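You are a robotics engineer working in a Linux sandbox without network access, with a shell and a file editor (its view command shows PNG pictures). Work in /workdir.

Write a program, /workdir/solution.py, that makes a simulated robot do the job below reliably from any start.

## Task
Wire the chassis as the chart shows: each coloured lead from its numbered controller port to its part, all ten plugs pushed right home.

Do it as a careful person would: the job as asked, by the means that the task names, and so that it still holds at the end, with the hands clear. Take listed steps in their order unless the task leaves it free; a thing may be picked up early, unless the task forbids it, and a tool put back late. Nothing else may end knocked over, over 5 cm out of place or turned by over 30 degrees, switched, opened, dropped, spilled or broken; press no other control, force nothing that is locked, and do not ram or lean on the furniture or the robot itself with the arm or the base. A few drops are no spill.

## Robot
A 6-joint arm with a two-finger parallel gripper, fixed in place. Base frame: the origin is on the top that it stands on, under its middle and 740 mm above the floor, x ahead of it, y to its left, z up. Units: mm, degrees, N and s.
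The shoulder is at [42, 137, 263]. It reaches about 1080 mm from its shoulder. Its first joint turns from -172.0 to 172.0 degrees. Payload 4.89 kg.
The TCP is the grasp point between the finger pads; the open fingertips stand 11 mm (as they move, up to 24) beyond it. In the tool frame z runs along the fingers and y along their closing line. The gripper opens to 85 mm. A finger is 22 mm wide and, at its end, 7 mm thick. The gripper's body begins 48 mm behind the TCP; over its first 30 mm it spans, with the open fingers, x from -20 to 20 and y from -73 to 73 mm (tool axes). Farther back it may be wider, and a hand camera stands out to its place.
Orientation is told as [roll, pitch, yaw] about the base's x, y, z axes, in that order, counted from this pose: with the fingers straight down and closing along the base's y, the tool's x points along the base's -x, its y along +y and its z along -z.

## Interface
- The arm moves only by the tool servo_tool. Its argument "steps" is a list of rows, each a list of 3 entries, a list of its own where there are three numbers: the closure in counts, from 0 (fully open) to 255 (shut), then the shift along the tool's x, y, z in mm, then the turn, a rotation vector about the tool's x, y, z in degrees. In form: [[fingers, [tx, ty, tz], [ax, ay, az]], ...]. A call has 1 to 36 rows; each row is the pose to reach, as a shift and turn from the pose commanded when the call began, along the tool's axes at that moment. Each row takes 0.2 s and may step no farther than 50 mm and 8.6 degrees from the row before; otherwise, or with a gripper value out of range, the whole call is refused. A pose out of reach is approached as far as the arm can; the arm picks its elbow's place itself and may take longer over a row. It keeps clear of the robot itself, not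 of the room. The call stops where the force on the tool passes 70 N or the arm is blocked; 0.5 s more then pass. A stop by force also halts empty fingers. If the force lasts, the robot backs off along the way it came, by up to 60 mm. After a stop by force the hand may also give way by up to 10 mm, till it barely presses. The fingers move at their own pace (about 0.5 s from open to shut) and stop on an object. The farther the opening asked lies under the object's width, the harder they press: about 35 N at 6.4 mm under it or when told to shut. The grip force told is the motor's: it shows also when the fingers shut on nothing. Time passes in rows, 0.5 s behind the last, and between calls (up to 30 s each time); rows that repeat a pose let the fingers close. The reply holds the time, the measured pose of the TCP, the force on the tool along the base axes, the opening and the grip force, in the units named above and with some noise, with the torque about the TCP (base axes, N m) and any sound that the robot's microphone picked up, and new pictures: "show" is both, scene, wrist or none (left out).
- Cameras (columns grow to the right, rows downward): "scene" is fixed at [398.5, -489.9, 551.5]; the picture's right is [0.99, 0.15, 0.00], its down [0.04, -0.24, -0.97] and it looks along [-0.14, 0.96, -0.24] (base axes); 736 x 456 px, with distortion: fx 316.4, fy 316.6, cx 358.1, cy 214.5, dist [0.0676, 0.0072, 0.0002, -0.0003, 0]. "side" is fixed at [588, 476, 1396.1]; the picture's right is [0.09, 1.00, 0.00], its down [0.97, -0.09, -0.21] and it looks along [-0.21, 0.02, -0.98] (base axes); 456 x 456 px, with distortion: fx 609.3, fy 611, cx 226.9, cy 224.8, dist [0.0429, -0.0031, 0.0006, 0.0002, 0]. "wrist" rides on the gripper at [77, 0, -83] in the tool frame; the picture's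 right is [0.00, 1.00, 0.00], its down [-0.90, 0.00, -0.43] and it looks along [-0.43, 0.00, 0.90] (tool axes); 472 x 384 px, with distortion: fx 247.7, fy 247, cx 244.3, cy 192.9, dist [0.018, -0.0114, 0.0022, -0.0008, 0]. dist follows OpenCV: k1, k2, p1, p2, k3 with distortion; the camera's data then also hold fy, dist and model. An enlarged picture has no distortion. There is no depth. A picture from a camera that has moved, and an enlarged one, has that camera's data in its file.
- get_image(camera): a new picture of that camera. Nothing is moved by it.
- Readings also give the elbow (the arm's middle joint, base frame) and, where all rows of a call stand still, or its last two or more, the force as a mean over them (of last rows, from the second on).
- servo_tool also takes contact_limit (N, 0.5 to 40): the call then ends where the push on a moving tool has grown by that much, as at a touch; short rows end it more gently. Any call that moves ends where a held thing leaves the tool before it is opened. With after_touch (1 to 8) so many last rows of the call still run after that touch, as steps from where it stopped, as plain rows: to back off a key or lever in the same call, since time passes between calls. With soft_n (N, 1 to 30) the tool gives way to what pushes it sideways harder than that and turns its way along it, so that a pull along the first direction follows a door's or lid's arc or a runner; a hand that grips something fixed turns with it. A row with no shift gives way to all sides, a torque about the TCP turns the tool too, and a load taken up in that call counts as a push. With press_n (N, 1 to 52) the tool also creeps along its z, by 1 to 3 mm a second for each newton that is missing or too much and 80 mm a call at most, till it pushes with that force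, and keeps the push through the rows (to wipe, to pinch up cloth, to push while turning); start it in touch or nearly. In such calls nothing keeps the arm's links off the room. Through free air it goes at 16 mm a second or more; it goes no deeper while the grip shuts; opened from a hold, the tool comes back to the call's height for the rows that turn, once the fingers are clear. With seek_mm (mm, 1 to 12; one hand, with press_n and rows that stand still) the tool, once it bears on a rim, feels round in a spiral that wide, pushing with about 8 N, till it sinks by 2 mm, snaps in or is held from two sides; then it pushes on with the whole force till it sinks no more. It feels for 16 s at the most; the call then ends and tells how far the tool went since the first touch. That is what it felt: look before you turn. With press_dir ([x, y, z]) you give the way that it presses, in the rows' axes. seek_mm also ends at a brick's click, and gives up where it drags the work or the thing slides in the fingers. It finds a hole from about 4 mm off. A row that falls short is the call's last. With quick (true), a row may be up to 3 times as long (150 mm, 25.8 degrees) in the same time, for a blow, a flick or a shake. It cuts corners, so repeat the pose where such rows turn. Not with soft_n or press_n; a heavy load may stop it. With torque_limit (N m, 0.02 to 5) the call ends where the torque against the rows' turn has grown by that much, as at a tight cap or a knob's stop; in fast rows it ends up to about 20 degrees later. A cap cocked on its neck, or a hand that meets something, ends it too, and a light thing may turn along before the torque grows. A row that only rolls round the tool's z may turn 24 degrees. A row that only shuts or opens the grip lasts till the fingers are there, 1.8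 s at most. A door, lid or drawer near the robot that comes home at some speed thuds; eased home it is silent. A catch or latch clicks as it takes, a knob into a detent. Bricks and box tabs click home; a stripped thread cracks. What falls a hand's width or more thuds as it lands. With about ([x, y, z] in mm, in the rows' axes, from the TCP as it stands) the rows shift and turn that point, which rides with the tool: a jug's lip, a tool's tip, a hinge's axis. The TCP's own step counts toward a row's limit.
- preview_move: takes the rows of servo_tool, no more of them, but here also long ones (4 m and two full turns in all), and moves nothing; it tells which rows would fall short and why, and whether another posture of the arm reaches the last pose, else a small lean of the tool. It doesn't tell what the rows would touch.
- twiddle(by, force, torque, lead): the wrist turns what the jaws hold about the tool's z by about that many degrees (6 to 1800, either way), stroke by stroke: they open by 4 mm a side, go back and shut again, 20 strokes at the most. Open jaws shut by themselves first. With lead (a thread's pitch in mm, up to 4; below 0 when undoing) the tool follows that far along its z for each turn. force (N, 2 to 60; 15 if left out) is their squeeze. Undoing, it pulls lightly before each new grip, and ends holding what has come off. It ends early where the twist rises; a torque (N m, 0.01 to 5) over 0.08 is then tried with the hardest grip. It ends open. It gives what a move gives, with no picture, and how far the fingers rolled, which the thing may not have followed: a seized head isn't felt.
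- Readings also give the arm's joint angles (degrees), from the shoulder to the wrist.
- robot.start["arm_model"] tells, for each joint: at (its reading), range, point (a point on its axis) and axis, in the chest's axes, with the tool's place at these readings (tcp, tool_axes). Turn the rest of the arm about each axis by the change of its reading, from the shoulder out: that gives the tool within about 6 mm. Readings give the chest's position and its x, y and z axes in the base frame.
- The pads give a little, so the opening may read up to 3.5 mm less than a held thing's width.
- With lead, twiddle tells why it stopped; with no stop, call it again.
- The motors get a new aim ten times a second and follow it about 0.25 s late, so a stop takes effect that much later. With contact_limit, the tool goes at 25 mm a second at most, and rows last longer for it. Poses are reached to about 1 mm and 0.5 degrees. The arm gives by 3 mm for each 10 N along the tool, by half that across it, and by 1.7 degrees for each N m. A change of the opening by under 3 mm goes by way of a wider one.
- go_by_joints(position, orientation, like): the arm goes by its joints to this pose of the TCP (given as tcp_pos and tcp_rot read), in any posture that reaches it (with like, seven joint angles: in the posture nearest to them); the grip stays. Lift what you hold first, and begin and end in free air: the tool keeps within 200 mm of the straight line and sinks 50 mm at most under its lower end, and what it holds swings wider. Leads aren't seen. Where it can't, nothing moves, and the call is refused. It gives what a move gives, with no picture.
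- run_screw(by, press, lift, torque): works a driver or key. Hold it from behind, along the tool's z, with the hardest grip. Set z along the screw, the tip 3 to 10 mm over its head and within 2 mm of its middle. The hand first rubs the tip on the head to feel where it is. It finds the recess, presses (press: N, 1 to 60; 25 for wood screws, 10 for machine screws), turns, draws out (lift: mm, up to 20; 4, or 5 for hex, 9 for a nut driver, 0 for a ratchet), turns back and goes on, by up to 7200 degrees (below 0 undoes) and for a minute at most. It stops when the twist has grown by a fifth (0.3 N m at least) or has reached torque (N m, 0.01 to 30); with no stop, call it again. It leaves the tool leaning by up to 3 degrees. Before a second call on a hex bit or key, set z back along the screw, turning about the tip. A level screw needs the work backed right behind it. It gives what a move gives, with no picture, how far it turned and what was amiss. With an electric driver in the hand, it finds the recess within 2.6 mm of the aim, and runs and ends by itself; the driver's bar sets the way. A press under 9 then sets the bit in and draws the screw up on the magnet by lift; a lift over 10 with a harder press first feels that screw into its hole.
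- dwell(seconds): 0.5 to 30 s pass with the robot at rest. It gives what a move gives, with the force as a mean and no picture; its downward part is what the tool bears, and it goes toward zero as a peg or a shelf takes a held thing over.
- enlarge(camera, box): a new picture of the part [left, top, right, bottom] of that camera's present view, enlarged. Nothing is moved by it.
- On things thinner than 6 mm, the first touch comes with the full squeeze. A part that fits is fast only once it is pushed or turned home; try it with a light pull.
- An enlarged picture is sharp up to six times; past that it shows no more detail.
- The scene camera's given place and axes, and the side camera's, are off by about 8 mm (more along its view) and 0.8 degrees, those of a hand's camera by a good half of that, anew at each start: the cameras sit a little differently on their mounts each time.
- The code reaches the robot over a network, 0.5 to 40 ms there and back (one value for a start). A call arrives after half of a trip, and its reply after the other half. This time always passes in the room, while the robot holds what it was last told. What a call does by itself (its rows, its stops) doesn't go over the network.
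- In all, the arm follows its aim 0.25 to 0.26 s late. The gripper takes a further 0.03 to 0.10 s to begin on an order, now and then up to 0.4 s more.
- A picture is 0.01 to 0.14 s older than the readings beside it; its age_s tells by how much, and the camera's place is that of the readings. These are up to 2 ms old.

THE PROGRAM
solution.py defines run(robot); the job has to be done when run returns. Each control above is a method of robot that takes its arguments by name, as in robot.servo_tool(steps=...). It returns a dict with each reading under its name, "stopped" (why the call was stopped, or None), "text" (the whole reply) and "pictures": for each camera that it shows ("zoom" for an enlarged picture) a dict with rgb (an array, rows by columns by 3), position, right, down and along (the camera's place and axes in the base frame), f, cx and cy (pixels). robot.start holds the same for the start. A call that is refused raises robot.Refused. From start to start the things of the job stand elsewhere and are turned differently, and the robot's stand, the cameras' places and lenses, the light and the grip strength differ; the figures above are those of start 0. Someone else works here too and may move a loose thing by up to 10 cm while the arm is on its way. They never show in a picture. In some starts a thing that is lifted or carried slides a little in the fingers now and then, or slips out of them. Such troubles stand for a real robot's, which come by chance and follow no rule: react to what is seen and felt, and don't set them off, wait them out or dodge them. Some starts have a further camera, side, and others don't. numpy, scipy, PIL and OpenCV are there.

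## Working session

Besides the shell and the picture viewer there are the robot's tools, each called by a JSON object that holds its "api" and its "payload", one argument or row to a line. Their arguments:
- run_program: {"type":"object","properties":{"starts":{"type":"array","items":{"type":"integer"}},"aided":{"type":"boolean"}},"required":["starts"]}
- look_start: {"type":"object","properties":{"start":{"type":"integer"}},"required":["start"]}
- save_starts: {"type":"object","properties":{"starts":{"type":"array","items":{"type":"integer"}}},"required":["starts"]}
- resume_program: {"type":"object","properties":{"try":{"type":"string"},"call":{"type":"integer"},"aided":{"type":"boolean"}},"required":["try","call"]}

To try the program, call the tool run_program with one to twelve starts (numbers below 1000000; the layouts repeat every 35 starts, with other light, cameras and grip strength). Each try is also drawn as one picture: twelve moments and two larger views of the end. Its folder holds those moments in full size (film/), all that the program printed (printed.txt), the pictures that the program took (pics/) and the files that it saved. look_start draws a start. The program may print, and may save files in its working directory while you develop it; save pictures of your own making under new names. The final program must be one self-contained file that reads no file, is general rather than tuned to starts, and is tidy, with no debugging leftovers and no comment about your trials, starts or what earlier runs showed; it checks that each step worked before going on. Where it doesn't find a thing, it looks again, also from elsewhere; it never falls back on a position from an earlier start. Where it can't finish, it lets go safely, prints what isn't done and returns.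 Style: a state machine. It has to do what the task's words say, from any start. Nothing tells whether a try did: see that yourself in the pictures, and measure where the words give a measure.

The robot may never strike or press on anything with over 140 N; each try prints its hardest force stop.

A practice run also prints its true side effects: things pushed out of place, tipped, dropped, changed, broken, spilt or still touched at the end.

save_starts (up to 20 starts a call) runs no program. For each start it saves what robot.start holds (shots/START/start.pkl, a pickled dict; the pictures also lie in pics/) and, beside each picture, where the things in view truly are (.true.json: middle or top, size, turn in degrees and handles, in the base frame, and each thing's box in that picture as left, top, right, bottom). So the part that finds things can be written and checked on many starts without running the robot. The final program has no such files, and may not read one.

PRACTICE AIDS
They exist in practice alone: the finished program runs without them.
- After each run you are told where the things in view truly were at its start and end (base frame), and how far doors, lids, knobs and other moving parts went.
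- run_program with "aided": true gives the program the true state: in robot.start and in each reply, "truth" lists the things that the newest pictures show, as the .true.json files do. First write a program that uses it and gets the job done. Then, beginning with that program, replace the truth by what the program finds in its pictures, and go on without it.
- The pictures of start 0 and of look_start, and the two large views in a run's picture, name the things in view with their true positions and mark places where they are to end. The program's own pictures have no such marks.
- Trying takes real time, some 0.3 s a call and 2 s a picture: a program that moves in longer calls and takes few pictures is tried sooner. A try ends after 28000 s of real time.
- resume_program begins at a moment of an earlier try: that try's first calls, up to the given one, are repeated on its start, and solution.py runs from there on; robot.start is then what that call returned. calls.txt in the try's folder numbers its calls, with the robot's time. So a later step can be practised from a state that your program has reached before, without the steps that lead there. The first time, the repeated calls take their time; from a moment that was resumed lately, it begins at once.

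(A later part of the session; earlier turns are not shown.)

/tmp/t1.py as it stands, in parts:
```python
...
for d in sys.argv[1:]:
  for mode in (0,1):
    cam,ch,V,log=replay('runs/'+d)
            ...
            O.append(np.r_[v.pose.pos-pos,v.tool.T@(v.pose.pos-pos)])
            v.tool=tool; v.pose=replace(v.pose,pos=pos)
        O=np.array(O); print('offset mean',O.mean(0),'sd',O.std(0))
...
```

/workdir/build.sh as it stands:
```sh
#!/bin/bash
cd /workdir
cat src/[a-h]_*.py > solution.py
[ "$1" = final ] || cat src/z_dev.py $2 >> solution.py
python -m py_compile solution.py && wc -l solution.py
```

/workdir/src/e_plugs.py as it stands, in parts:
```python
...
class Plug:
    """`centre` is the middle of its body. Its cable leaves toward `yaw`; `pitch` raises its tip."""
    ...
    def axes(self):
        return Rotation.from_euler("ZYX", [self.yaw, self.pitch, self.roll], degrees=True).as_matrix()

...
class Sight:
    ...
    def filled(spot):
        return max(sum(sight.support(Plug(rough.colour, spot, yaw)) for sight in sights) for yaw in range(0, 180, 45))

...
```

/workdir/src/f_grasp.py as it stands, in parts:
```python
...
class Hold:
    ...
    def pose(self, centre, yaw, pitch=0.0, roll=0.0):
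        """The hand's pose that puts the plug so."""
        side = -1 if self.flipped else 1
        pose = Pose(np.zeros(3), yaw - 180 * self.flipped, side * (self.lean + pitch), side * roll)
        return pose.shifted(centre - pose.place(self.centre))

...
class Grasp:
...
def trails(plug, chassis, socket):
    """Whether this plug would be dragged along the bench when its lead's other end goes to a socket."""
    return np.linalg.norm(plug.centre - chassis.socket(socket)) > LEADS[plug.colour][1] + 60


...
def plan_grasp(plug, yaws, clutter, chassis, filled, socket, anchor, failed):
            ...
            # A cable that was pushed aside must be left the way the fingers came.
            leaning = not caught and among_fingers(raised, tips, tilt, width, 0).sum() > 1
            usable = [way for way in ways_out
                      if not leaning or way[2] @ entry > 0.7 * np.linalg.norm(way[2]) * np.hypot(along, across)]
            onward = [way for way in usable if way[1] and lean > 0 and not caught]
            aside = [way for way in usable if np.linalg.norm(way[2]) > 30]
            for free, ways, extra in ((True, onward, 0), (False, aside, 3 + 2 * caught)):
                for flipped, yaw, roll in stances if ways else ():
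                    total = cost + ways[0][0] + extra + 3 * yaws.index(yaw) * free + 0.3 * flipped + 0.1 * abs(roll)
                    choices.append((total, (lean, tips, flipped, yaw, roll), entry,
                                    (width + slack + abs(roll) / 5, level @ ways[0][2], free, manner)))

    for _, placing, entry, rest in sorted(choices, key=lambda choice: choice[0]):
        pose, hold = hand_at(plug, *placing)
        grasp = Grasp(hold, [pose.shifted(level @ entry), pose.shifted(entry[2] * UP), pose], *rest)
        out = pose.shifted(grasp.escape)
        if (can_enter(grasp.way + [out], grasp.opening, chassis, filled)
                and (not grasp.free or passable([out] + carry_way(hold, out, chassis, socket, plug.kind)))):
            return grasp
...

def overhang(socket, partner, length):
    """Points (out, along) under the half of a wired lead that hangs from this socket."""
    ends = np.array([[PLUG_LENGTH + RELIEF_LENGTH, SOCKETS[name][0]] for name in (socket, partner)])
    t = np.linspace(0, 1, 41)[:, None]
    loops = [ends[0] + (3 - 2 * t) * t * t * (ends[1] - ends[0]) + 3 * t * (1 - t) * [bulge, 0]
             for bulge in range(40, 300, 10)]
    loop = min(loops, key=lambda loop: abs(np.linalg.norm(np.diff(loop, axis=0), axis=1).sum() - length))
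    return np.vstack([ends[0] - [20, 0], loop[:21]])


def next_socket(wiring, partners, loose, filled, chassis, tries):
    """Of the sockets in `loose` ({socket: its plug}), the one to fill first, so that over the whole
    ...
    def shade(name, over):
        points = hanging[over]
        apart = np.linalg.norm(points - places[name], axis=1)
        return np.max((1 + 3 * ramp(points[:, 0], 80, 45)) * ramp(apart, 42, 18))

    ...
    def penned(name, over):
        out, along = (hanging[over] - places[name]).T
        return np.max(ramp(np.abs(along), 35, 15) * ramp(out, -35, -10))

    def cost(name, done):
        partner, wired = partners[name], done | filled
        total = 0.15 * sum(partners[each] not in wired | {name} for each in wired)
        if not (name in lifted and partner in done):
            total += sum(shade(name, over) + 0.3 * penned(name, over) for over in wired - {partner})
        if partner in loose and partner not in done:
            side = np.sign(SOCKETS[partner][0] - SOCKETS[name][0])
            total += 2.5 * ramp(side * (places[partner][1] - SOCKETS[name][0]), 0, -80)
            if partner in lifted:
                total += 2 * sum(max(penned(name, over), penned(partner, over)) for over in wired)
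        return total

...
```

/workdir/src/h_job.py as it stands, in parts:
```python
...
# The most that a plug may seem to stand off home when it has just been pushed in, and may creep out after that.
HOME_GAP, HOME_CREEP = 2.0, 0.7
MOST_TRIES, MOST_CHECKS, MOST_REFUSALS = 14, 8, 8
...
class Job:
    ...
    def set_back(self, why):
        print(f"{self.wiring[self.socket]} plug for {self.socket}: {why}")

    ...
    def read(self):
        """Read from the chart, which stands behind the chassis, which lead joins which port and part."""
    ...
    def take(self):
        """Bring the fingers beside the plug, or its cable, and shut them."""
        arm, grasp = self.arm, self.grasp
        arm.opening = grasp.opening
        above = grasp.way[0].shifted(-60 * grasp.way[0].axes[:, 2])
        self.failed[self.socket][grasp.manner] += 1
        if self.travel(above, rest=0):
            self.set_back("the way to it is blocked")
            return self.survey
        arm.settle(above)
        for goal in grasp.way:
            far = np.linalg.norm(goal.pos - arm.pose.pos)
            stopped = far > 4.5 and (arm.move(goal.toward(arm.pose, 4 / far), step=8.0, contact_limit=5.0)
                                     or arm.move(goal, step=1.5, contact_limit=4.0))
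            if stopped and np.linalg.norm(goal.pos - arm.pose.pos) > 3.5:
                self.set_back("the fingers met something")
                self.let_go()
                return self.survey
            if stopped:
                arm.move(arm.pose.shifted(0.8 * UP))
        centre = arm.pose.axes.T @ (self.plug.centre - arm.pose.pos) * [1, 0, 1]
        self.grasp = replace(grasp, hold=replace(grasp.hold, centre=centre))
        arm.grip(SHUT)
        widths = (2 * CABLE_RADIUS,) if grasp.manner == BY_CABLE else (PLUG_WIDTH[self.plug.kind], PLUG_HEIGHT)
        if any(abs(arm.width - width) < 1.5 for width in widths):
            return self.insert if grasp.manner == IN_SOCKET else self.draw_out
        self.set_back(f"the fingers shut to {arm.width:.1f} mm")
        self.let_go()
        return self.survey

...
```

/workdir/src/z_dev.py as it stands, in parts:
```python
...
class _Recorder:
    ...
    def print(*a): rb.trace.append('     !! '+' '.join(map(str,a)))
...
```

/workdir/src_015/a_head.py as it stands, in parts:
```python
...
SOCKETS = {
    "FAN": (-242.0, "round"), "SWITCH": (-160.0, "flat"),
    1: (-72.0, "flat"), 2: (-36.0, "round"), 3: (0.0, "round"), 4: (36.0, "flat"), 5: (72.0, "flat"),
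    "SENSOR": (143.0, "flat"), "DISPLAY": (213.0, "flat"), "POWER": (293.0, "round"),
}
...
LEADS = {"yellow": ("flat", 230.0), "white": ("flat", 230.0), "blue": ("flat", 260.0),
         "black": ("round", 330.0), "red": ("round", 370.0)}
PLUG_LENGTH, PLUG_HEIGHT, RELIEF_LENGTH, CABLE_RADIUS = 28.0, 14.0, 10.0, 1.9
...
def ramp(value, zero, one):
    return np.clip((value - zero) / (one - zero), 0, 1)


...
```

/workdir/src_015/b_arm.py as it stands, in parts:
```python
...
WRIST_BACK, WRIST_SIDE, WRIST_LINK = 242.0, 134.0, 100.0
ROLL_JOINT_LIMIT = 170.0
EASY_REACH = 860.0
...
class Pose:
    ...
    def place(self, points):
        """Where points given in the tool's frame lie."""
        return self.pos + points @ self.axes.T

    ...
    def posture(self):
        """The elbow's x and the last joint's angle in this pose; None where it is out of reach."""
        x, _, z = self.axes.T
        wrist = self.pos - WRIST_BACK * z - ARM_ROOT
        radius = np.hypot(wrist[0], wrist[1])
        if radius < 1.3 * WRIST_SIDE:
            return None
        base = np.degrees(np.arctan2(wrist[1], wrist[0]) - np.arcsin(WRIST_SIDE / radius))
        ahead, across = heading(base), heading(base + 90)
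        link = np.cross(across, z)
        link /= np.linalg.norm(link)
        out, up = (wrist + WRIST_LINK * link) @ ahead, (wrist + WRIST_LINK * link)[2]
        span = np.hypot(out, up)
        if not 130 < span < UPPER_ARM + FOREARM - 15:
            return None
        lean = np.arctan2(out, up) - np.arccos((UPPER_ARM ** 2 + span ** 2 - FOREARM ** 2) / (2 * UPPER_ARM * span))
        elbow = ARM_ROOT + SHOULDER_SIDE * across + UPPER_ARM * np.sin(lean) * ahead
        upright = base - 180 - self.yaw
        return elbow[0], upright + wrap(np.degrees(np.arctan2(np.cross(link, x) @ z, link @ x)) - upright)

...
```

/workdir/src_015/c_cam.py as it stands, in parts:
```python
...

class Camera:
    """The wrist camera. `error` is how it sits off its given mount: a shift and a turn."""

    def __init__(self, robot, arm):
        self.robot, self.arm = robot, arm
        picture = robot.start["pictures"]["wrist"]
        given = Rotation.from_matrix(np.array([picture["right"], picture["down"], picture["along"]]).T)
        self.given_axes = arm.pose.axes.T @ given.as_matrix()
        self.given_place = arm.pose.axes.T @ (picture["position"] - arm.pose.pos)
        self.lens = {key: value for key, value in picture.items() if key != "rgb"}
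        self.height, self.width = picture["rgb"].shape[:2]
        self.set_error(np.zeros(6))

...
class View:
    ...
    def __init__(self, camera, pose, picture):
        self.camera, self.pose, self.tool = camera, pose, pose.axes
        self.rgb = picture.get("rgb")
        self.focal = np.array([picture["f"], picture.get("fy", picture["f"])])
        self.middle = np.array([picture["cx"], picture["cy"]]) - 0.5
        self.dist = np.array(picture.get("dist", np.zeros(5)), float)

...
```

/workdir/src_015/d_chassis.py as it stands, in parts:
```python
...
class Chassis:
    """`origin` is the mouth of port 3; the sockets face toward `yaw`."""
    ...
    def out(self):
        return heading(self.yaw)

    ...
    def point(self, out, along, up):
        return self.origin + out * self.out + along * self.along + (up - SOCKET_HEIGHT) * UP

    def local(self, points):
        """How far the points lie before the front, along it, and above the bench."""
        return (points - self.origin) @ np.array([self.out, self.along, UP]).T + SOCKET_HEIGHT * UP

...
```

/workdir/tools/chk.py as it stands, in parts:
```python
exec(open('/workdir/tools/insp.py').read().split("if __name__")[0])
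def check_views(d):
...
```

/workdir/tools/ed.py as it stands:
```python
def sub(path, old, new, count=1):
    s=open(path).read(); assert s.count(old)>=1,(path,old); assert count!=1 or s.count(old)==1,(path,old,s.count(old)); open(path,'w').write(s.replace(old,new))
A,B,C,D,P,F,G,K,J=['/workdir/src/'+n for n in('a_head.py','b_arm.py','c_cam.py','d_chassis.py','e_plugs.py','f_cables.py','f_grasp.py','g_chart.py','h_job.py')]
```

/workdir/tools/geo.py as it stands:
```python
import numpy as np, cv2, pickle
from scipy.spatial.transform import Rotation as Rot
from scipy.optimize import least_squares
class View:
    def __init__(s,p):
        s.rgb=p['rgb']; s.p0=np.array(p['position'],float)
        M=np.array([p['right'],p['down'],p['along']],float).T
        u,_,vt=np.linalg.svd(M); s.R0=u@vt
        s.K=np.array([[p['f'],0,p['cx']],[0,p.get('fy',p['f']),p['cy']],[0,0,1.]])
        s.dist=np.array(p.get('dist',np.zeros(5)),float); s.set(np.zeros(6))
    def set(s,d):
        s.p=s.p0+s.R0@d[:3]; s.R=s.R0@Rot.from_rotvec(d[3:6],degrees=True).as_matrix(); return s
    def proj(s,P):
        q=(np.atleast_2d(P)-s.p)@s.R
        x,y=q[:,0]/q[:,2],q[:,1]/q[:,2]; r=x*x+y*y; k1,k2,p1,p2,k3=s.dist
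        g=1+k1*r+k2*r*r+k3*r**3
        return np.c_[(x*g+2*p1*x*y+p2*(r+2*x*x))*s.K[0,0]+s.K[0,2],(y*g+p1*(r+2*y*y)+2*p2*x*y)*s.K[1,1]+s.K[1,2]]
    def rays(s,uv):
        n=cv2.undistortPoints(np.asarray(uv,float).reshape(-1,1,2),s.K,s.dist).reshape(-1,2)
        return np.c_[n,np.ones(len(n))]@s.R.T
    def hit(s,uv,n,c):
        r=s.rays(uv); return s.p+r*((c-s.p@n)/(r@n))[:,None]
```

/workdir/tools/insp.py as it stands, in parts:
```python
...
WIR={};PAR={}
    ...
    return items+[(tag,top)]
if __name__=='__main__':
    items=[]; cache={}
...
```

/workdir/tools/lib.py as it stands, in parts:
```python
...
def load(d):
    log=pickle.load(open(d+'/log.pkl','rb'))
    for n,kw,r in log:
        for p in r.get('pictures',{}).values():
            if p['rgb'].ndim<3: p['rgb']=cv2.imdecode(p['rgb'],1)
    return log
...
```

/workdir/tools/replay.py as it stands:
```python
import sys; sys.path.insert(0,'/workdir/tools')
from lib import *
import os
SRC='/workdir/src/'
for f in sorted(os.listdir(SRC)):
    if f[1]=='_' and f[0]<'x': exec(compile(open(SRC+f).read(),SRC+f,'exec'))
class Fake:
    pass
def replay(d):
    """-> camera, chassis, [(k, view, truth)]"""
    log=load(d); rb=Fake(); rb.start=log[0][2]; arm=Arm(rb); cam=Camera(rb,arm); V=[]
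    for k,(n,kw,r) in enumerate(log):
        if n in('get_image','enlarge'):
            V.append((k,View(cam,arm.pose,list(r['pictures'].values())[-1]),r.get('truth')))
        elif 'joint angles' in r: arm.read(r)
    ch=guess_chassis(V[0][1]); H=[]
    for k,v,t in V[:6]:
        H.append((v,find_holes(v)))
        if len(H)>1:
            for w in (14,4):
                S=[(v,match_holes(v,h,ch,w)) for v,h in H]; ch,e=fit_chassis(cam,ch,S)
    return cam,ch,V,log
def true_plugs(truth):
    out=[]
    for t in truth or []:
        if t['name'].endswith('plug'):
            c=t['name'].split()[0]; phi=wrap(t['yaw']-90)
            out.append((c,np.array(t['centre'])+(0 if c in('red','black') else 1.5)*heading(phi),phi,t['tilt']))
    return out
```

```bash
cd /workdir && sed -i 's/for mode in (0,1):/for mode in (2,):/; s/v.tool=tool; v.pose=replace(v.pose,pos=pos)/v.tool=tool/' /tmp/t1.py && python /tmp/t1.py 016_start28 016_start2 016_start1 016_start17
```

```text
offset mean [ 0.9   0.68 -0.26  0.66 -0.9   0.01] sd [0.29 0.48 0.18 0.55 0.29 0.25]
016_start28 2 misfit 0.111 [214.76 497.97  47.92] -0.153 [ 1.85  0.47 11.25 -0.17  0.1   0.44]
   {'FAN': [0.4, 0.8, 1.0, 0.4, 0.6], 2: [-0.6, -0.6, -0.4, -0.6, -0.2, 0.0], 'SWITCH': [0.6, 1.0, 0.8, 0.8, 0.8], 1: [0.6, 1.0, 1.0, 1.0, 0.6, 1.0], 5: [0.2, -0.2, 0.2, 0.2, 0.2], 'DISPLAY': [-0.2, -0.2, -0.4, -0.2, -0.2], 3: [0.0, 0.6, 0.8, 0.2, 0.6, 0.8], 'POWER': [-0.2, 0.0, -0.2, -0.4, -0.4], 'SENSOR': [-0.4, 0.0, -0.4, -0.2, 0.0], 4: [0.0, -0.2, 0.2, -0.2, 0.0]}
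offset mean [ 1.66  1.12 -0.32  1.32 -1.58 -0.19] sd [0.31 0.71 0.23 0.59 0.3  0.29]
016_start2 2 misfit 0.102 [214.82 498.39  48.04] 0.048 [-1.65  4.35  1.3  -0.57  0.58  0.43]
   {'FAN': [-1.0, -0.6], 2: [0.4, 0.4], 'SWITCH': [1.0, 0.8], 3: [0.8, 1.0], 1: [0.6, 1.0], 'POWER': [1.6, 1.4], 'SENSOR': [1.0, 1.2], 4: [0.6, 1.0], 5: [1.0, 1.0], 'DISPLAY': [1.2, 1.2]}
offset mean [-1.17 -0.03  0.45 -1.14  0.32 -0.04] sd [0.29 0.28 0.15 0.41 0.36 0.21]
016_start1 2 misfit 0.045 [214.01 498.21  47.94] 0.054 [ 1.53  0.19  2.99 -0.48  0.23  0.11]
   {'SWITCH': [0.0, 0.2], 3: [0.4, 0.6], 1: [0.2, 0.6], 'POWER': [0.6, 0.8], 'SENSOR': [0.4, 0.4], 4: [0.4, 0.4], 'FAN': [-0.2, -0.2], 2: [-0.2, -0.2], 5: [0.4, 0.0], 'DISPLAY': [0.6, 0.6]}
offset mean [-0.54 -1.85 -0.01 -0.01  1.96  0.01] sd [0.52 0.54 0.19 0.48 0.38 0.26]
016_start17 2 misfit 0.068 [214.73 497.92  47.97] 0.087 [-2.46 -5.67 -3.26  0.04 -0.31 -0.6 ]
   {'SWITCH': [0.4, 0.6], 3: [0.2, 0.4], 'POWER': [1.2, 0.8], 2: [0.0, 0.2], 1: [0.6, 0.4], 'SENSOR': [0.6, 0.6], 'FAN': [0.0, -0.8], 4: [0.2, 0.4], 5: [0.6, 0.4], 'DISPLAY': [0.8, 0.4]}
```

```bash
cd /workdir && python - <<'EOF'
import pickle,glob,numpy as np
mx=[]
for d in sorted(glob.glob('runs/01[2-6]*')):
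    log=pickle.load(open(d+'/log.pkl','rb'))
    for k,(n,kw,r) in enumerate(log):
        if n=='servo_tool':
            m=[l for l in r['text'].split('\n') if 'out of reach' in l or 'short' in l or 'leant' in l]
            if m: print(d[5:],k,r['tcp_pos'],r['tcp_rot'],r['joint angles'],m[0][44:190])
            else: mx.append((r['joint angles'][3],r['joint angles'][4],r['joint angles'][1],r['tcp_pos'],r['tcp_rot']))
for m in sorted(mx,reverse=True)[:12]: print(m)
EOF
```

```text
013_start28 30 [304.3, 203.3, 146.9] [-0.2, -17.9, 9.7] [16.8, -11.2, 0.0, 159.5, 166.0, 92.4, 6.8] an: row 17 (row 17: the arm would meet the robot's body; short by 1.0 mm and 6.0 degrees)
016_start28 30 [303.2, 203.7, 146.7] [0.1, -17.9, 10.0] [16.6, -11.5, 0.0, 159.7, 166.0, 91.9, 6.2] an: row 17 (row 17: the arm would meet the robot's body; short by 1.0 mm and 5.0 degrees)
(152.6, 161.7, 16.9, [260.9, 220.5, 30.9], [-0.2, -8.2, -177.3])
(152.5, 155.9, 7.3, [233.2, 255.8, 68.7], [-0.5, -4.6, -179.9])
(152.5, 155.7, 7.0, [233.3, 255.9, 70.0], [-0.5, -4.6, -179.9])
(152.4, 155.6, 7.0, [233.3, 255.9, 70.0], [-0.5, -4.6, -179.9])
(152.3, 181.8, 20.1, [295.6, 341.0, 79.9], [0.0, -29.9, 91.6])
(152.3, 155.3, 7.0, [233.4, 255.9, 69.9], [-0.4, -4.8, -179.9])
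(152.2, 182.2, 20.4, [297.4, 342.1, 79.9], [0.3, -30.3, 90.9])
(152.2, 181.7, 20.1, [296.5, 341.6, 79.8], [-0.1, -29.7, 91.8])
(152.0, 162.2, 18.1, [262.4, 222.9, 27.6], [0.3, -8.2, -177.4])
(152.0, 162.1, 18.1, [262.4, 222.9, 27.7], [0.3, -8.2, -177.3])
(151.4, 158.4, -10.4, [298.6, 268.9, 175.3], [-0.4, -17.5, 21.1])
(151.4, 158.0, -10.6, [296.9, 269.8, 175.5], [0.0, -17.4, 20.4])
```

```bash
cd /workdir && cat tools/feas.py && python - <<'EOF'
exec(open('/workdir/tools/ed.py').read())
sub(C,'''        given = Rotation.from_matrix(np.array([picture["right"], picture["down"], picture["along"]]).T)
        self.given_axes = arm.pose.axes.T @ given.as_matrix()
''','''        self.given_axes = arm.pose.axes.T @ axes_of(picture)
''')
sub(C,'''class Camera:''','''def axes_of(picture):
    return Rotation.from_matrix(np.array([picture["right"], picture["down"], picture["along"]]).T).as_matrix()


class Camera:''')
sub(C,'''        self.camera, self.pose, self.tool = camera, pose, pose.axes
        self.rgb = picture.get("rgb")
''','''        self.camera, self.pose, self.rgb = camera, pose, picture.get("rgb")
        self.tool = pose.axes if self.rgb is None else axes_of(picture) @ camera.given_axes.T
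''')
sub(B,'if not 130 < span <','if not LEAST_SPAN < span <')
sub(B,'ROLL_JOINT_LIMIT = 170.0','ROLL_JOINT_LIMIT, LEAST_SPAN = 170.0, 180.0')
sub(G,'''+ 0.3 * flipped + 0.1 * abs(roll)
''','''+ 0.1 * abs(roll)
                    total += 0.3 * flipped + 3 * failed[flipped]
''')
sub(J,'''            self.set_back("the way to it is blocked")
''','''            self.set_back("the way to it is blocked")
            self.failed[self.socket][grasp.hold.flipped] += 1
''')
sub(J,'HOME_GAP, HOME_CREEP = 2.0, 0.7','HOME_GAP, HOME_CREEP = 2.3, 0.7')
sub(G,'''            total += sum(shade(name, over) + 0.3 * penned(name, over) for over in wired - {partner})
''','''            total += sum(shade(name, over) + penned(name, over) * (0.3 + LINK * beside(name, over))
                         for over in wired - {partner})
''')
sub(G,'''    def cost(name, done):''','''    def beside(name, over):
        return (SOCKETS[over][0] > SOCKETS[name][0]) == (SOCKETS[partners[over]][0] > SOCKETS[name][0])

    def cost(name, done):''')
sub(G,'def overhang','LINK = 1.2\n\n\ndef overhang')
EOF
./build.sh; timeout 560 python tools/feas.py | tail -20
```

```text
exec(open('/workdir/tools/replay.py').read())
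exec(open('/workdir/src/h_job.py').read())
import json,time
cam,ch,V,log=replay('runs/012_start1')
W={'yellow':('SWITCH',1),'black':('FAN',2),'red':(3,'POWER'),'white':(4,'SENSOR'),'blue':(5,'DISPLAY')}
empty=Clutter(np.zeros((0,3)),np.zeros(0,bool),np.zeros((0,3)))
for d in sorted(glob.glob('/workdir/shots/*'),key=lambda d:int(d.split('/')[-1])):
    P={}
    for f in glob.glob(d+'/pics/*.true.json'):
        J=json.load(open(f)); J=J if isinstance(J,list) else J.get('things',J)
        for t in J:
            if t['name'].endswith('plug'): P[(t['name'],tuple(t['centre']))]=t
    L=sorted(true_plugs(list(P.values())),key=lambda p:p[1][1]); out=[]
    for i,(c,pt,phi,_) in enumerate(L):
        if 200<pt[1]<800 and pt[0]>258: continue
        s=W[c][sum(q[0]==c for q in L[:i])]
        sides=[[cam.pose_to_see(pt,pt+turn(y,0,0)@pl,y) for pl in CLOSE_VIEWS] for y in (0,-25,-50,-75,-100,25,50)]
        n=max(sum(p.reachable() for p in ps) for ps in sides)
        g=plan_grasp(Plug(c,pt,phi),[phi],empty,ch,set(),s,None,Counter())
        if n<3 or g is None or not g.free or g.way[-1].roll or g.escape.any(): out.append(f"{c}{pt[:2].round()} y{phi:.0f} n{n} "+('NONE' if g is None else f"{g.manner[0]} f{int(g.hold.flipped)} r{g.way[-1].roll:.0f} free{int(g.free)} e{np.linalg.norm(g.escape):.0f}"))
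    if out: print(d.split('/')[-1],'; '.join(out))
1596 solution.py
8 blue[320. 856.] y20 n3 15 f0 r13 free1 e0
9 white[266. 141.] y-8 n2 25 f1 r0 free1 e0; blue[303. 891.] y-10 n3 15 f0 r13 free1 e0
11 white[259. 115.] y-27 n2 25 f0 r0 free1 e0; black[250. 249.] y-6 n2 15 f0 r0 free1 e0; blue[347. 862.] y15 n3 15 f0 r13 free1 e0
12 white[300. 164.] y15 n2 15 f1 r0 free1 e0; blue[293. 891.] y-12 n3 15 f0 r13 free1 e0
14 white[282. 125.] y-10 n2 15 f1 r0 free1 e0
15 blue[279. 870.] y17 n3 15 f0 r13 free1 e0
16 blue[253. 903.] y26 n3 8 f0 r13 free1 e0
17 blue[287. 867.] y-2 n3 15 f0 r13 free1 e0
18 white[268. 162.] y5 n2 15 f1 r0 free1 e0
19 blue[293. 888.] y11 n3 15 f0 r13 free1 e0
21 white[307. 164.] y-17 n2 15 f0 r0 free1 e0; blue[274. 900.] y8 n3 15 f0 r13 free1 e0
22 blue[329. 884.] y-27 n3 15 f0 r13 free1 e0
24 white[268. 135.] y3 n2 15 f1 r0 free1 e0; blue[290. 898.] y-11 n3 15 f0 r13 free1 e0
25 blue[358. 870.] y0 n3 15 f0 r13 free1 e0
27 white[274. 132.] y-34 n2 25 f0 r0 free1 e0
28 black[257. 223.] y2 n2 15 f0 r0 free1 e0
29 white[301. 141.] y-29 n2 15 f0 r0 free1 e0; blue[400. 823.] y11 n3 15 f0 r13 free1 e0
30 white[276. 123.] y-16 n2 25 f1 r0 free1 e0; blue[251. 906.] y15 n3 8 f0 r13 free1 e0
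31 blue[398. 841.] y-22 n3 15 f0 r13 free1 e0
34 blue[366. 846.] y7 n3 15 f0 r13 free1 e0
```

```bash
cd /workdir && cat > tools/order.py <<'EOF'
exec(open('/workdir/tools/insp.py').read().split("if __name__")[0])
import json
ch=Chassis(np.array([214.5,498,48.]),0.)
W={'yellow':('SWITCH',1),'black':('FAN',2),'red':(3,'POWER'),'white':(4,'SENSOR'),'blue':(5,'DISPLAY')}
for d in sorted(glob.glob('/workdir/shots/*'),key=lambda d:int(d.split('/')[-1])):
    Pl={}
    for f in glob.glob(d+'/pics/*.true.json'):
        J=json.load(open(f)); J=J if isinstance(J,list) else J.get('things',J)
        for t in J:
            if t['name'].endswith('plug'): Pl[(t['name'],tuple(t['centre']))]=t
    L=sorted(true_plugs(list(Pl.values())),key=lambda p:p[1][1]); line=d.split('/')[-1].ljust(3)
    for LINK in map(float,sys.argv[1:]):
        loose={W[c][sum(q[0]==c for q in L[:i])]:Plug(c,pt,phi) for i,(c,pt,phi,_) in enumerate(L)}; filled=set(); out=[]
        while loose:
            s=next_socket(WIR,PAR,loose,frozenset(filled),ch,Counter()); p=loose.pop(s); tag=str(s)[:3]
            pl=ch.local(p.centre)[:2]
            for o in filled-{PAR[s]}:
                h=overhang(o,PAR[o],LEADS[WIR[o]][1]); o_,a_=(h-pl).T
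                if np.linalg.norm(h-pl,axis=1).min()<25: tag+='*'
                elif np.max(ramp(np.abs(a_),35,15)*ramp(o_,-35,-10))>.5 and (SOCKETS[o][0]>SOCKETS[s][0])==(SOCKETS[PAR[o]][0]>SOCKETS[s][0]): tag+='@'
            out.append(tag); filled.add(s)
            if PAR[s] in loose and trails(loose[PAR[s]],ch,s): loose[PAR[s]]=replace(loose[PAR[s]],centre=ch.point(190,SOCKETS[s][0]+100*np.sign(SOCKETS[PAR[s]][0]-SOCKETS[s][0]),7))
        line+=' | '+' '.join(out).ljust(42)
    print(line)
EOF
python tools/order.py 0 1.2
```

```text
0   | FAN SWI 3 2 1 5 POW@ DIS SEN 4             | FAN SWI 3 2 1 5 POW@ DIS SEN 4            
1   | SWI 3 POW 1 SEN 4 FAN 2 5 DIS              | SWI 3 POW 1 SEN 4 FAN 2 5 DIS             
2   | 2 SWI POW 3* SEN 4 FAN@ 1 5 DIS            | FAN 2 SWI 3* POW 1 SEN@ 4 5 DIS           
3   | FAN 2 SWI 3@@@ POW 1 SEN 4 5 DIS           | SWI 3@ POW FAN 2 1 SEN 4 5 DIS            
4   | 3 FAN 2 SWI* 1 5 DIS POW SEN 4             | 2 SWI 1 5 DIS POW FAN 3 SEN 4             
5   | SWI 5 DIS POW 3 FAN 2@ 1 SEN 4             | SWI 5 DIS POW 3 FAN 2@ 1 SEN 4            
6   | FAN 2 SWI 3@ POW 1 SEN 4 5 DIS             | FAN 2 SWI 3@ POW 1 SEN 4 5 DIS            
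7   | FAN SWI 3 2 POW 1 SEN 4 5 DIS              | FAN SWI 3 2 POW 1 SEN 4 5 DIS             
8   | SWI 3 POW FAN 2@ 1 SEN 4 5 DIS             | FAN 2 SWI 1 3* POW SEN 4 5 DIS            
9   | FAN 2 SWI 3* 1 5 POW@ DIS SEN 4            | FAN 2 SWI 3* POW 1 SEN 4 5 DIS            
10  | SWI 3 POW 1 SEN 4 FAN@@ 2 5 DIS            | SWI 3 POW SEN 4 FAN@ 2 1 5 DIS            
11  | FAN 2 SWI 3@ POW 1 SEN 4 5 DIS             | FAN 2 SWI 3@ POW 1 SEN 4 5 DIS            
12  | 5 DIS POW SWI 3 1 SEN 4 FAN 2@@            | 5 DIS POW 2 SWI 3 1 SEN 4 FAN             
13  | SWI 3 POW 2@ FAN 1 SEN 4 5* DIS            | SWI 3 POW 2@ FAN 1 SEN 4 5* DIS           
14  | 3 FAN 2 SWI 1 5 DIS POW SEN 4              | 3 FAN 2 SWI 1 5 DIS POW SEN 4             
15  | SWI 3 POW SEN* 4 FAN@ 2 1 5* DIS           | SWI 3 POW SEN* 4 2 FAN@ 1 5* DIS          
16  | SWI 3 POW FAN 2 1 SEN 4 5 DIS              | FAN SWI 3 2 POW 1 SEN 4 5 DIS             
17  | SWI 3 POW SEN 4 2@ FAN 1 5* DIS            | SWI 3 POW 2@ 1 SEN 4 FAN 5* DIS           
18  | 3 SWI 1 5 POW DIS SEN 4 FAN* 2             | 3 SWI 1 5 POW DIS SEN 4 FAN* 2            
19  | SWI 5 DIS 3* POW FAN 2@ 1 SEN 4            | SWI 5 DIS POW 3 FAN 2@ 1 SEN 4            
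20  | FAN 3 2 SWI 1 5 POW@ DIS SEN 4             | FAN 3 2 SWI POW 1 SEN 4 5* DIS            
21  | FAN SWI 1 3 2 5 POW@ DIS SEN 4             | FAN SWI 1 3 2 POW SEN 4 5 DIS             
22  | FAN 2 SWI 3@ POW 1 SEN 4 5 DIS             | FAN 2 SWI 3@ POW 1 SEN 4 5 DIS            
23  | FAN SWI 3 POW 1 2 SEN 4 5* DIS             | FAN SWI 3 2 POW 1 SEN 4 5* DIS            
24  | SWI 5 DIS 3 POW* FAN 2@ 1 SEN 4            | SWI 3 POW FAN 2@ 1 SEN 4 5 DIS            
25  | SWI 3 POW FAN 2@ 1 SEN 4 5 DIS             | SWI 3 POW FAN 2@ 1 SEN 4 5 DIS            
26  | SWI 5 DIS 3* POW 2@ 1 SEN 4 FAN            | SWI 5 DIS POW 3 SEN 4 FAN 2@ 1            
27  | SWI 5 DIS 3 POW* FAN 2@ 1 SEN 4            | SWI 5 DIS 3 POW* FAN 2@ 1 SEN 4           
28  | FAN 2 SWI 1 5 DIS 3@@@@ POW SEN 4          | 2 SWI 3@@ FAN 1 5 DIS POW SEN 4           
29  | FAN 2 SWI 3* POW 1 SEN 4 5 DIS             | FAN SWI 3 2 POW 1 SEN 4 5 DIS             
30  | SWI POW 3 FAN 2@ 1 SEN 4 5 DIS             | SWI POW 3 FAN 2@ 1 SEN 4 5 DIS            
31  | POW FAN 2 SWI@ 3 1 SEN 4 5 DIS             | POW FAN 2 SWI@ 3 1 SEN 4 5 DIS            
32  | FAN SWI 3 2 POW 1 SEN 4 5 DIS              | FAN SWI 3 2 POW 1 SEN 4 5 DIS             
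33  | FAN 2 SWI 3@ POW 1 SEN 4 5 DIS             | FAN 2 SWI POW 3@ 1 SEN 4 5 DIS            
34  | SWI 3 POW FAN 2@ 1 SEN 4 5 DIS             | SWI 3 POW FAN 2@ 1 SEN 4 5 DIS            
```

```bash
cd /workdir && python - <<'EOF'
exec(open('/workdir/tools/ed.py').read())
s=open(G).read(); i=s.index('LINK = 1.2')
open(G,'w').write(s[:i]+'''LINK = 1.2


def overhang(socket, end, length):
    """Points (out, along) under the first half of a cable that loops from a socket to a place."""
    start = np.array([PLUG_LENGTH + RELIEF_LENGTH, SOCKETS[socket][0]])
    t = np.linspace(0, 1, 41)[:, None]
    loops = [start + (3 - 2 * t) * t * t * (end - start) + 3 * t * (1 - t) * [bulge, 0] for bulge in range(40, 300, 10)]
    loop = min(loops, key=lambda loop: abs(np.linalg.norm(np.diff(loop, axis=0), axis=1).sum() - length))
    return np.vstack([start - [20, 0], loop[:21]])


def next_socket(wiring, partners, loose, filled, chassis, tries):
    """Of the sockets in `loose` ({socket: its plug}), the one to fill first, so that over the whole
    order as few plugs as can be come to lie under wired leads or within their loops."""
    places = {name: chassis.local(plug.centre)[:2] for name, plug in loose.items()}
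    lifted = {name for name, plug in loose.items() if trails(plug, chassis, partners[name])}

    @lru_cache(maxsize=None)
    def hanging(name, closed):
        partner, length = partners[name], LEADS[wiring[name]][1]
        if closed or partner not in loose or partner in lifted:
            return overhang(name, np.array([PLUG_LENGTH + RELIEF_LENGTH, SOCKETS[partner][0]]), length)
        points = overhang(name, places[partner] + [PLUG_LENGTH / 2 + RELIEF_LENGTH, 0], length)
        return points[points[:, 0] < 150]

    @lru_cache(maxsize=None)
    def covered(name, *lead):
        points = hanging(*lead)
        apart = np.linalg.norm(points - places[name], axis=1)
        return np.max((1 + 3 * ramp(points[:, 0], 80, 45)) * ramp(apart, 42, 18))

    @lru_cache(maxsize=None)
    def penned(name, *lead):
        out, along = (hanging(*lead) - places[name]).T
        return np.max(ramp(np.abs(along), 35, 15) * ramp(out, -35, -10))

    def beside(name, other):
        """Whether a socket lies outside another lead's loop."""
        return (SOCKETS[other][0] > SOCKETS[name][0]) == (SOCKETS[partners[other]][0] > SOCKETS[name][0])

    def cost(name, done):
        partner, wired = partners[name], done | filled
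        leads = [(other, partners[other] in wired) for other in wired - {partner}]
        total = 0.15 * sum(not closed for _, closed in leads)
        if not (name in lifted and partner in done):
            total += sum(covered(name, *lead) + penned(name, *lead) * (0.3 + LINK * beside(name, lead[0]))
                         for lead in leads)
        if partner in loose and partner not in done:
            side = np.sign(SOCKETS[partner][0] - SOCKETS[name][0])
            total += 2.5 * ramp(side * (places[partner][1] - SOCKETS[name][0]), 0, -80)
            if partner in lifted:
                total += 2 * sum(max(penned(name, *lead), penned(partner, *lead)) for lead in leads)
        return total

    @lru_cache(maxsize=None)
    def rest(done):
        return min((cost(name, done) + rest(done | {name}) for name in loose if name not in done), default=0.0)

    return min(loose, key=lambda name: cost(name, frozenset()) + rest(frozenset({name})) + 1.5 * max(tries[name] - 2, 0))


''')
sub('tools/order.py',"h=overhang(o,PAR[o],LEADS[WIR[o]][1]);","h=overhang(o,np.array([38,SOCKETS[PAR[o]][0]]) if PAR[o] in filled or trails(loose[PAR[o]],ch,o) else ch.local(loose[PAR[o]].centre)[:2]+[24,0],LEADS[WIR[o]][1]); h=h[h[:,0]<(150 if PAR[o] in loose else 999)];")
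EOF
python tools/order.py 0.6 1.5
```

```text
0   | FAN 3 2 SWI 1 5 POW@ DIS SEN 4             | FAN 3 2 SWI 1 5 POW@ DIS SEN 4            
1   | 3 SWI POW 1 SEN 4 FAN 2 5 DIS              | FAN 3 2 SWI POW 1 SEN 4 5 DIS             
2   | 2 3* SWI POW SEN 4 FAN@ 1 5 DIS            | FAN 2 3* SWI POW 1 SEN@ 4 5 DIS           
3   | FAN 3 2 SWI POW 1 SEN 4 5 DIS              | FAN 3 2 SWI POW 1 SEN 4 5 DIS             
4   | FAN 3 2 SWI 1 5 DIS POW SEN 4              | FAN 3 2 SWI 1 5 DIS POW SEN 4             
5   | FAN 3 2 SWI 1 5 POW DIS SEN 4              | FAN 3 2 SWI 1 5 POW DIS SEN 4             
6   | FAN 3 2 SWI POW 1 SEN 4 5 DIS              | FAN 3 2 SWI POW 1 SEN 4 5 DIS             
7   | FAN 3 SWI POW 2 1 SEN 4 5 DIS              | FAN 3 SWI POW 2 1 SEN 4 5 DIS             
8   | FAN 3 2 SWI POW 1 SEN 4 5 DIS              | FAN 3 2 SWI POW 1 SEN 4 5 DIS             
9   | FAN 2 SWI POW 5 3* 1 DIS SEN 4             | FAN 2 SWI POW 5 3* 1 DIS SEN 4            
10  | 3 SWI POW SEN 4 FAN* 2 1 5 DIS             | 3 SWI POW SEN 4 FAN* 2 1 5 DIS            
11  | FAN 3 2 SWI POW 1 SEN 4 5 DIS              | FAN 3 2 SWI POW 1 SEN 4 5 DIS             
12  | 5 DIS POW 2 SWI 3 1 SEN 4 FAN              | 5 DIS POW 2 SWI 3 1 SEN 4 FAN             
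13  | FAN 3 2 SWI POW 1 SEN 4 5* DIS             | FAN 3 2 SWI POW 1 SEN 4 5* DIS            
14  | FAN 3 2 SWI 1 5 DIS POW SEN 4              | FAN 3 2 SWI 1 5 DIS POW SEN 4             
15  | SWI POW 5 3 DIS SEN* 4 FAN@ 2 1            | SWI POW 5 3 DIS SEN* 4 FAN@ 2 1           
16  | 2 3 FAN SWI POW 1 SEN 4 5 DIS              | 2 3 FAN SWI POW 1 SEN 4 5 DIS             
17  | 3 2 SWI POW 1 SEN 4 FAN 5* DIS             | 3 2 SWI POW 1 SEN 4 FAN 5* DIS            
18  | 3 SWI 1 5 POW DIS SEN 4 FAN* 2             | 3 SWI 1 5 POW DIS SEN 4 FAN* 2            
19  | 3 SWI 5 POW DIS FAN 2@ 1 SEN 4             | FAN 3 2 SWI 1 5 POW DIS SEN 4             
20  | FAN SWI POW 5 3 2 1 DIS SEN 4              | FAN SWI POW 5 3 2 1 DIS SEN 4             
21  | FAN SWI 1 3 POW 2 SEN 4 5 DIS              | FAN SWI 1 3 POW 2 SEN 4 5 DIS             
22  | FAN 2 SWI POW 5 3@ 1 DIS SEN 4             | 2 3 FAN SWI POW 1 SEN 4 5 DIS             
23  | FAN 3 SWI POW 2 1 SEN 4 5* DIS             | FAN 3 SWI POW 1 2 SEN 4 5* DIS            
24  | FAN 3 2 SWI 1 5 POW* DIS SEN 4             | FAN 3 2 SWI POW 1 SEN 4 5 DIS             
25  | FAN 3 2 SWI POW 1 SEN 4 5 DIS              | FAN 3 2 SWI POW 1 SEN 4 5 DIS             
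26  | 3 2 SWI 1 5 DIS POW SEN 4 FAN              | 3 2 SWI 1 5 DIS POW SEN 4 FAN             
27  | FAN 3 2 SWI 1 5 POW DIS SEN 4              | FAN 3 2 SWI 1 5 POW DIS SEN 4             
28  | FAN 3 2 SWI 1 5 DIS POW SEN 4              | FAN 3 2 SWI 1 5 DIS POW SEN 4             
29  | 2 3* FAN SWI POW 1 SEN 4 5 DIS             | FAN 3 SWI POW 2 1 SEN 4 5 DIS             
30  | FAN 3 2 SWI POW 1 SEN 4 5 DIS              | FAN 3 2 SWI POW 1 SEN 4 5 DIS             
31  | 2 3 FAN SWI POW 1 SEN 4 5 DIS              | 2 3 FAN SWI POW 1 SEN 4 5 DIS             
32  | FAN 3 2 SWI POW 1 SEN 4 5 DIS              | FAN 3 2 SWI POW 1 SEN 4 5 DIS             
33  | FAN 3 2 SWI POW 1 SEN 4 5 DIS              | FAN 3 2 SWI POW 1 SEN 4 5 DIS             
34  | FAN 3 2 SWI POW 1 SEN 4 5 DIS              | FAN 3 2 SWI POW 1 SEN 4 5 DIS             
```

```bash
cd /workdir && python - <<'EOF'
exec(open('/workdir/tools/ed.py').read())
sub(G,'LINK = 1.2\n\n\n','')
sub(G,'0.3 + LINK * beside','0.3 + 1.5 * beside')
EOF
./build.sh
```

```text
1601 solution.py
```

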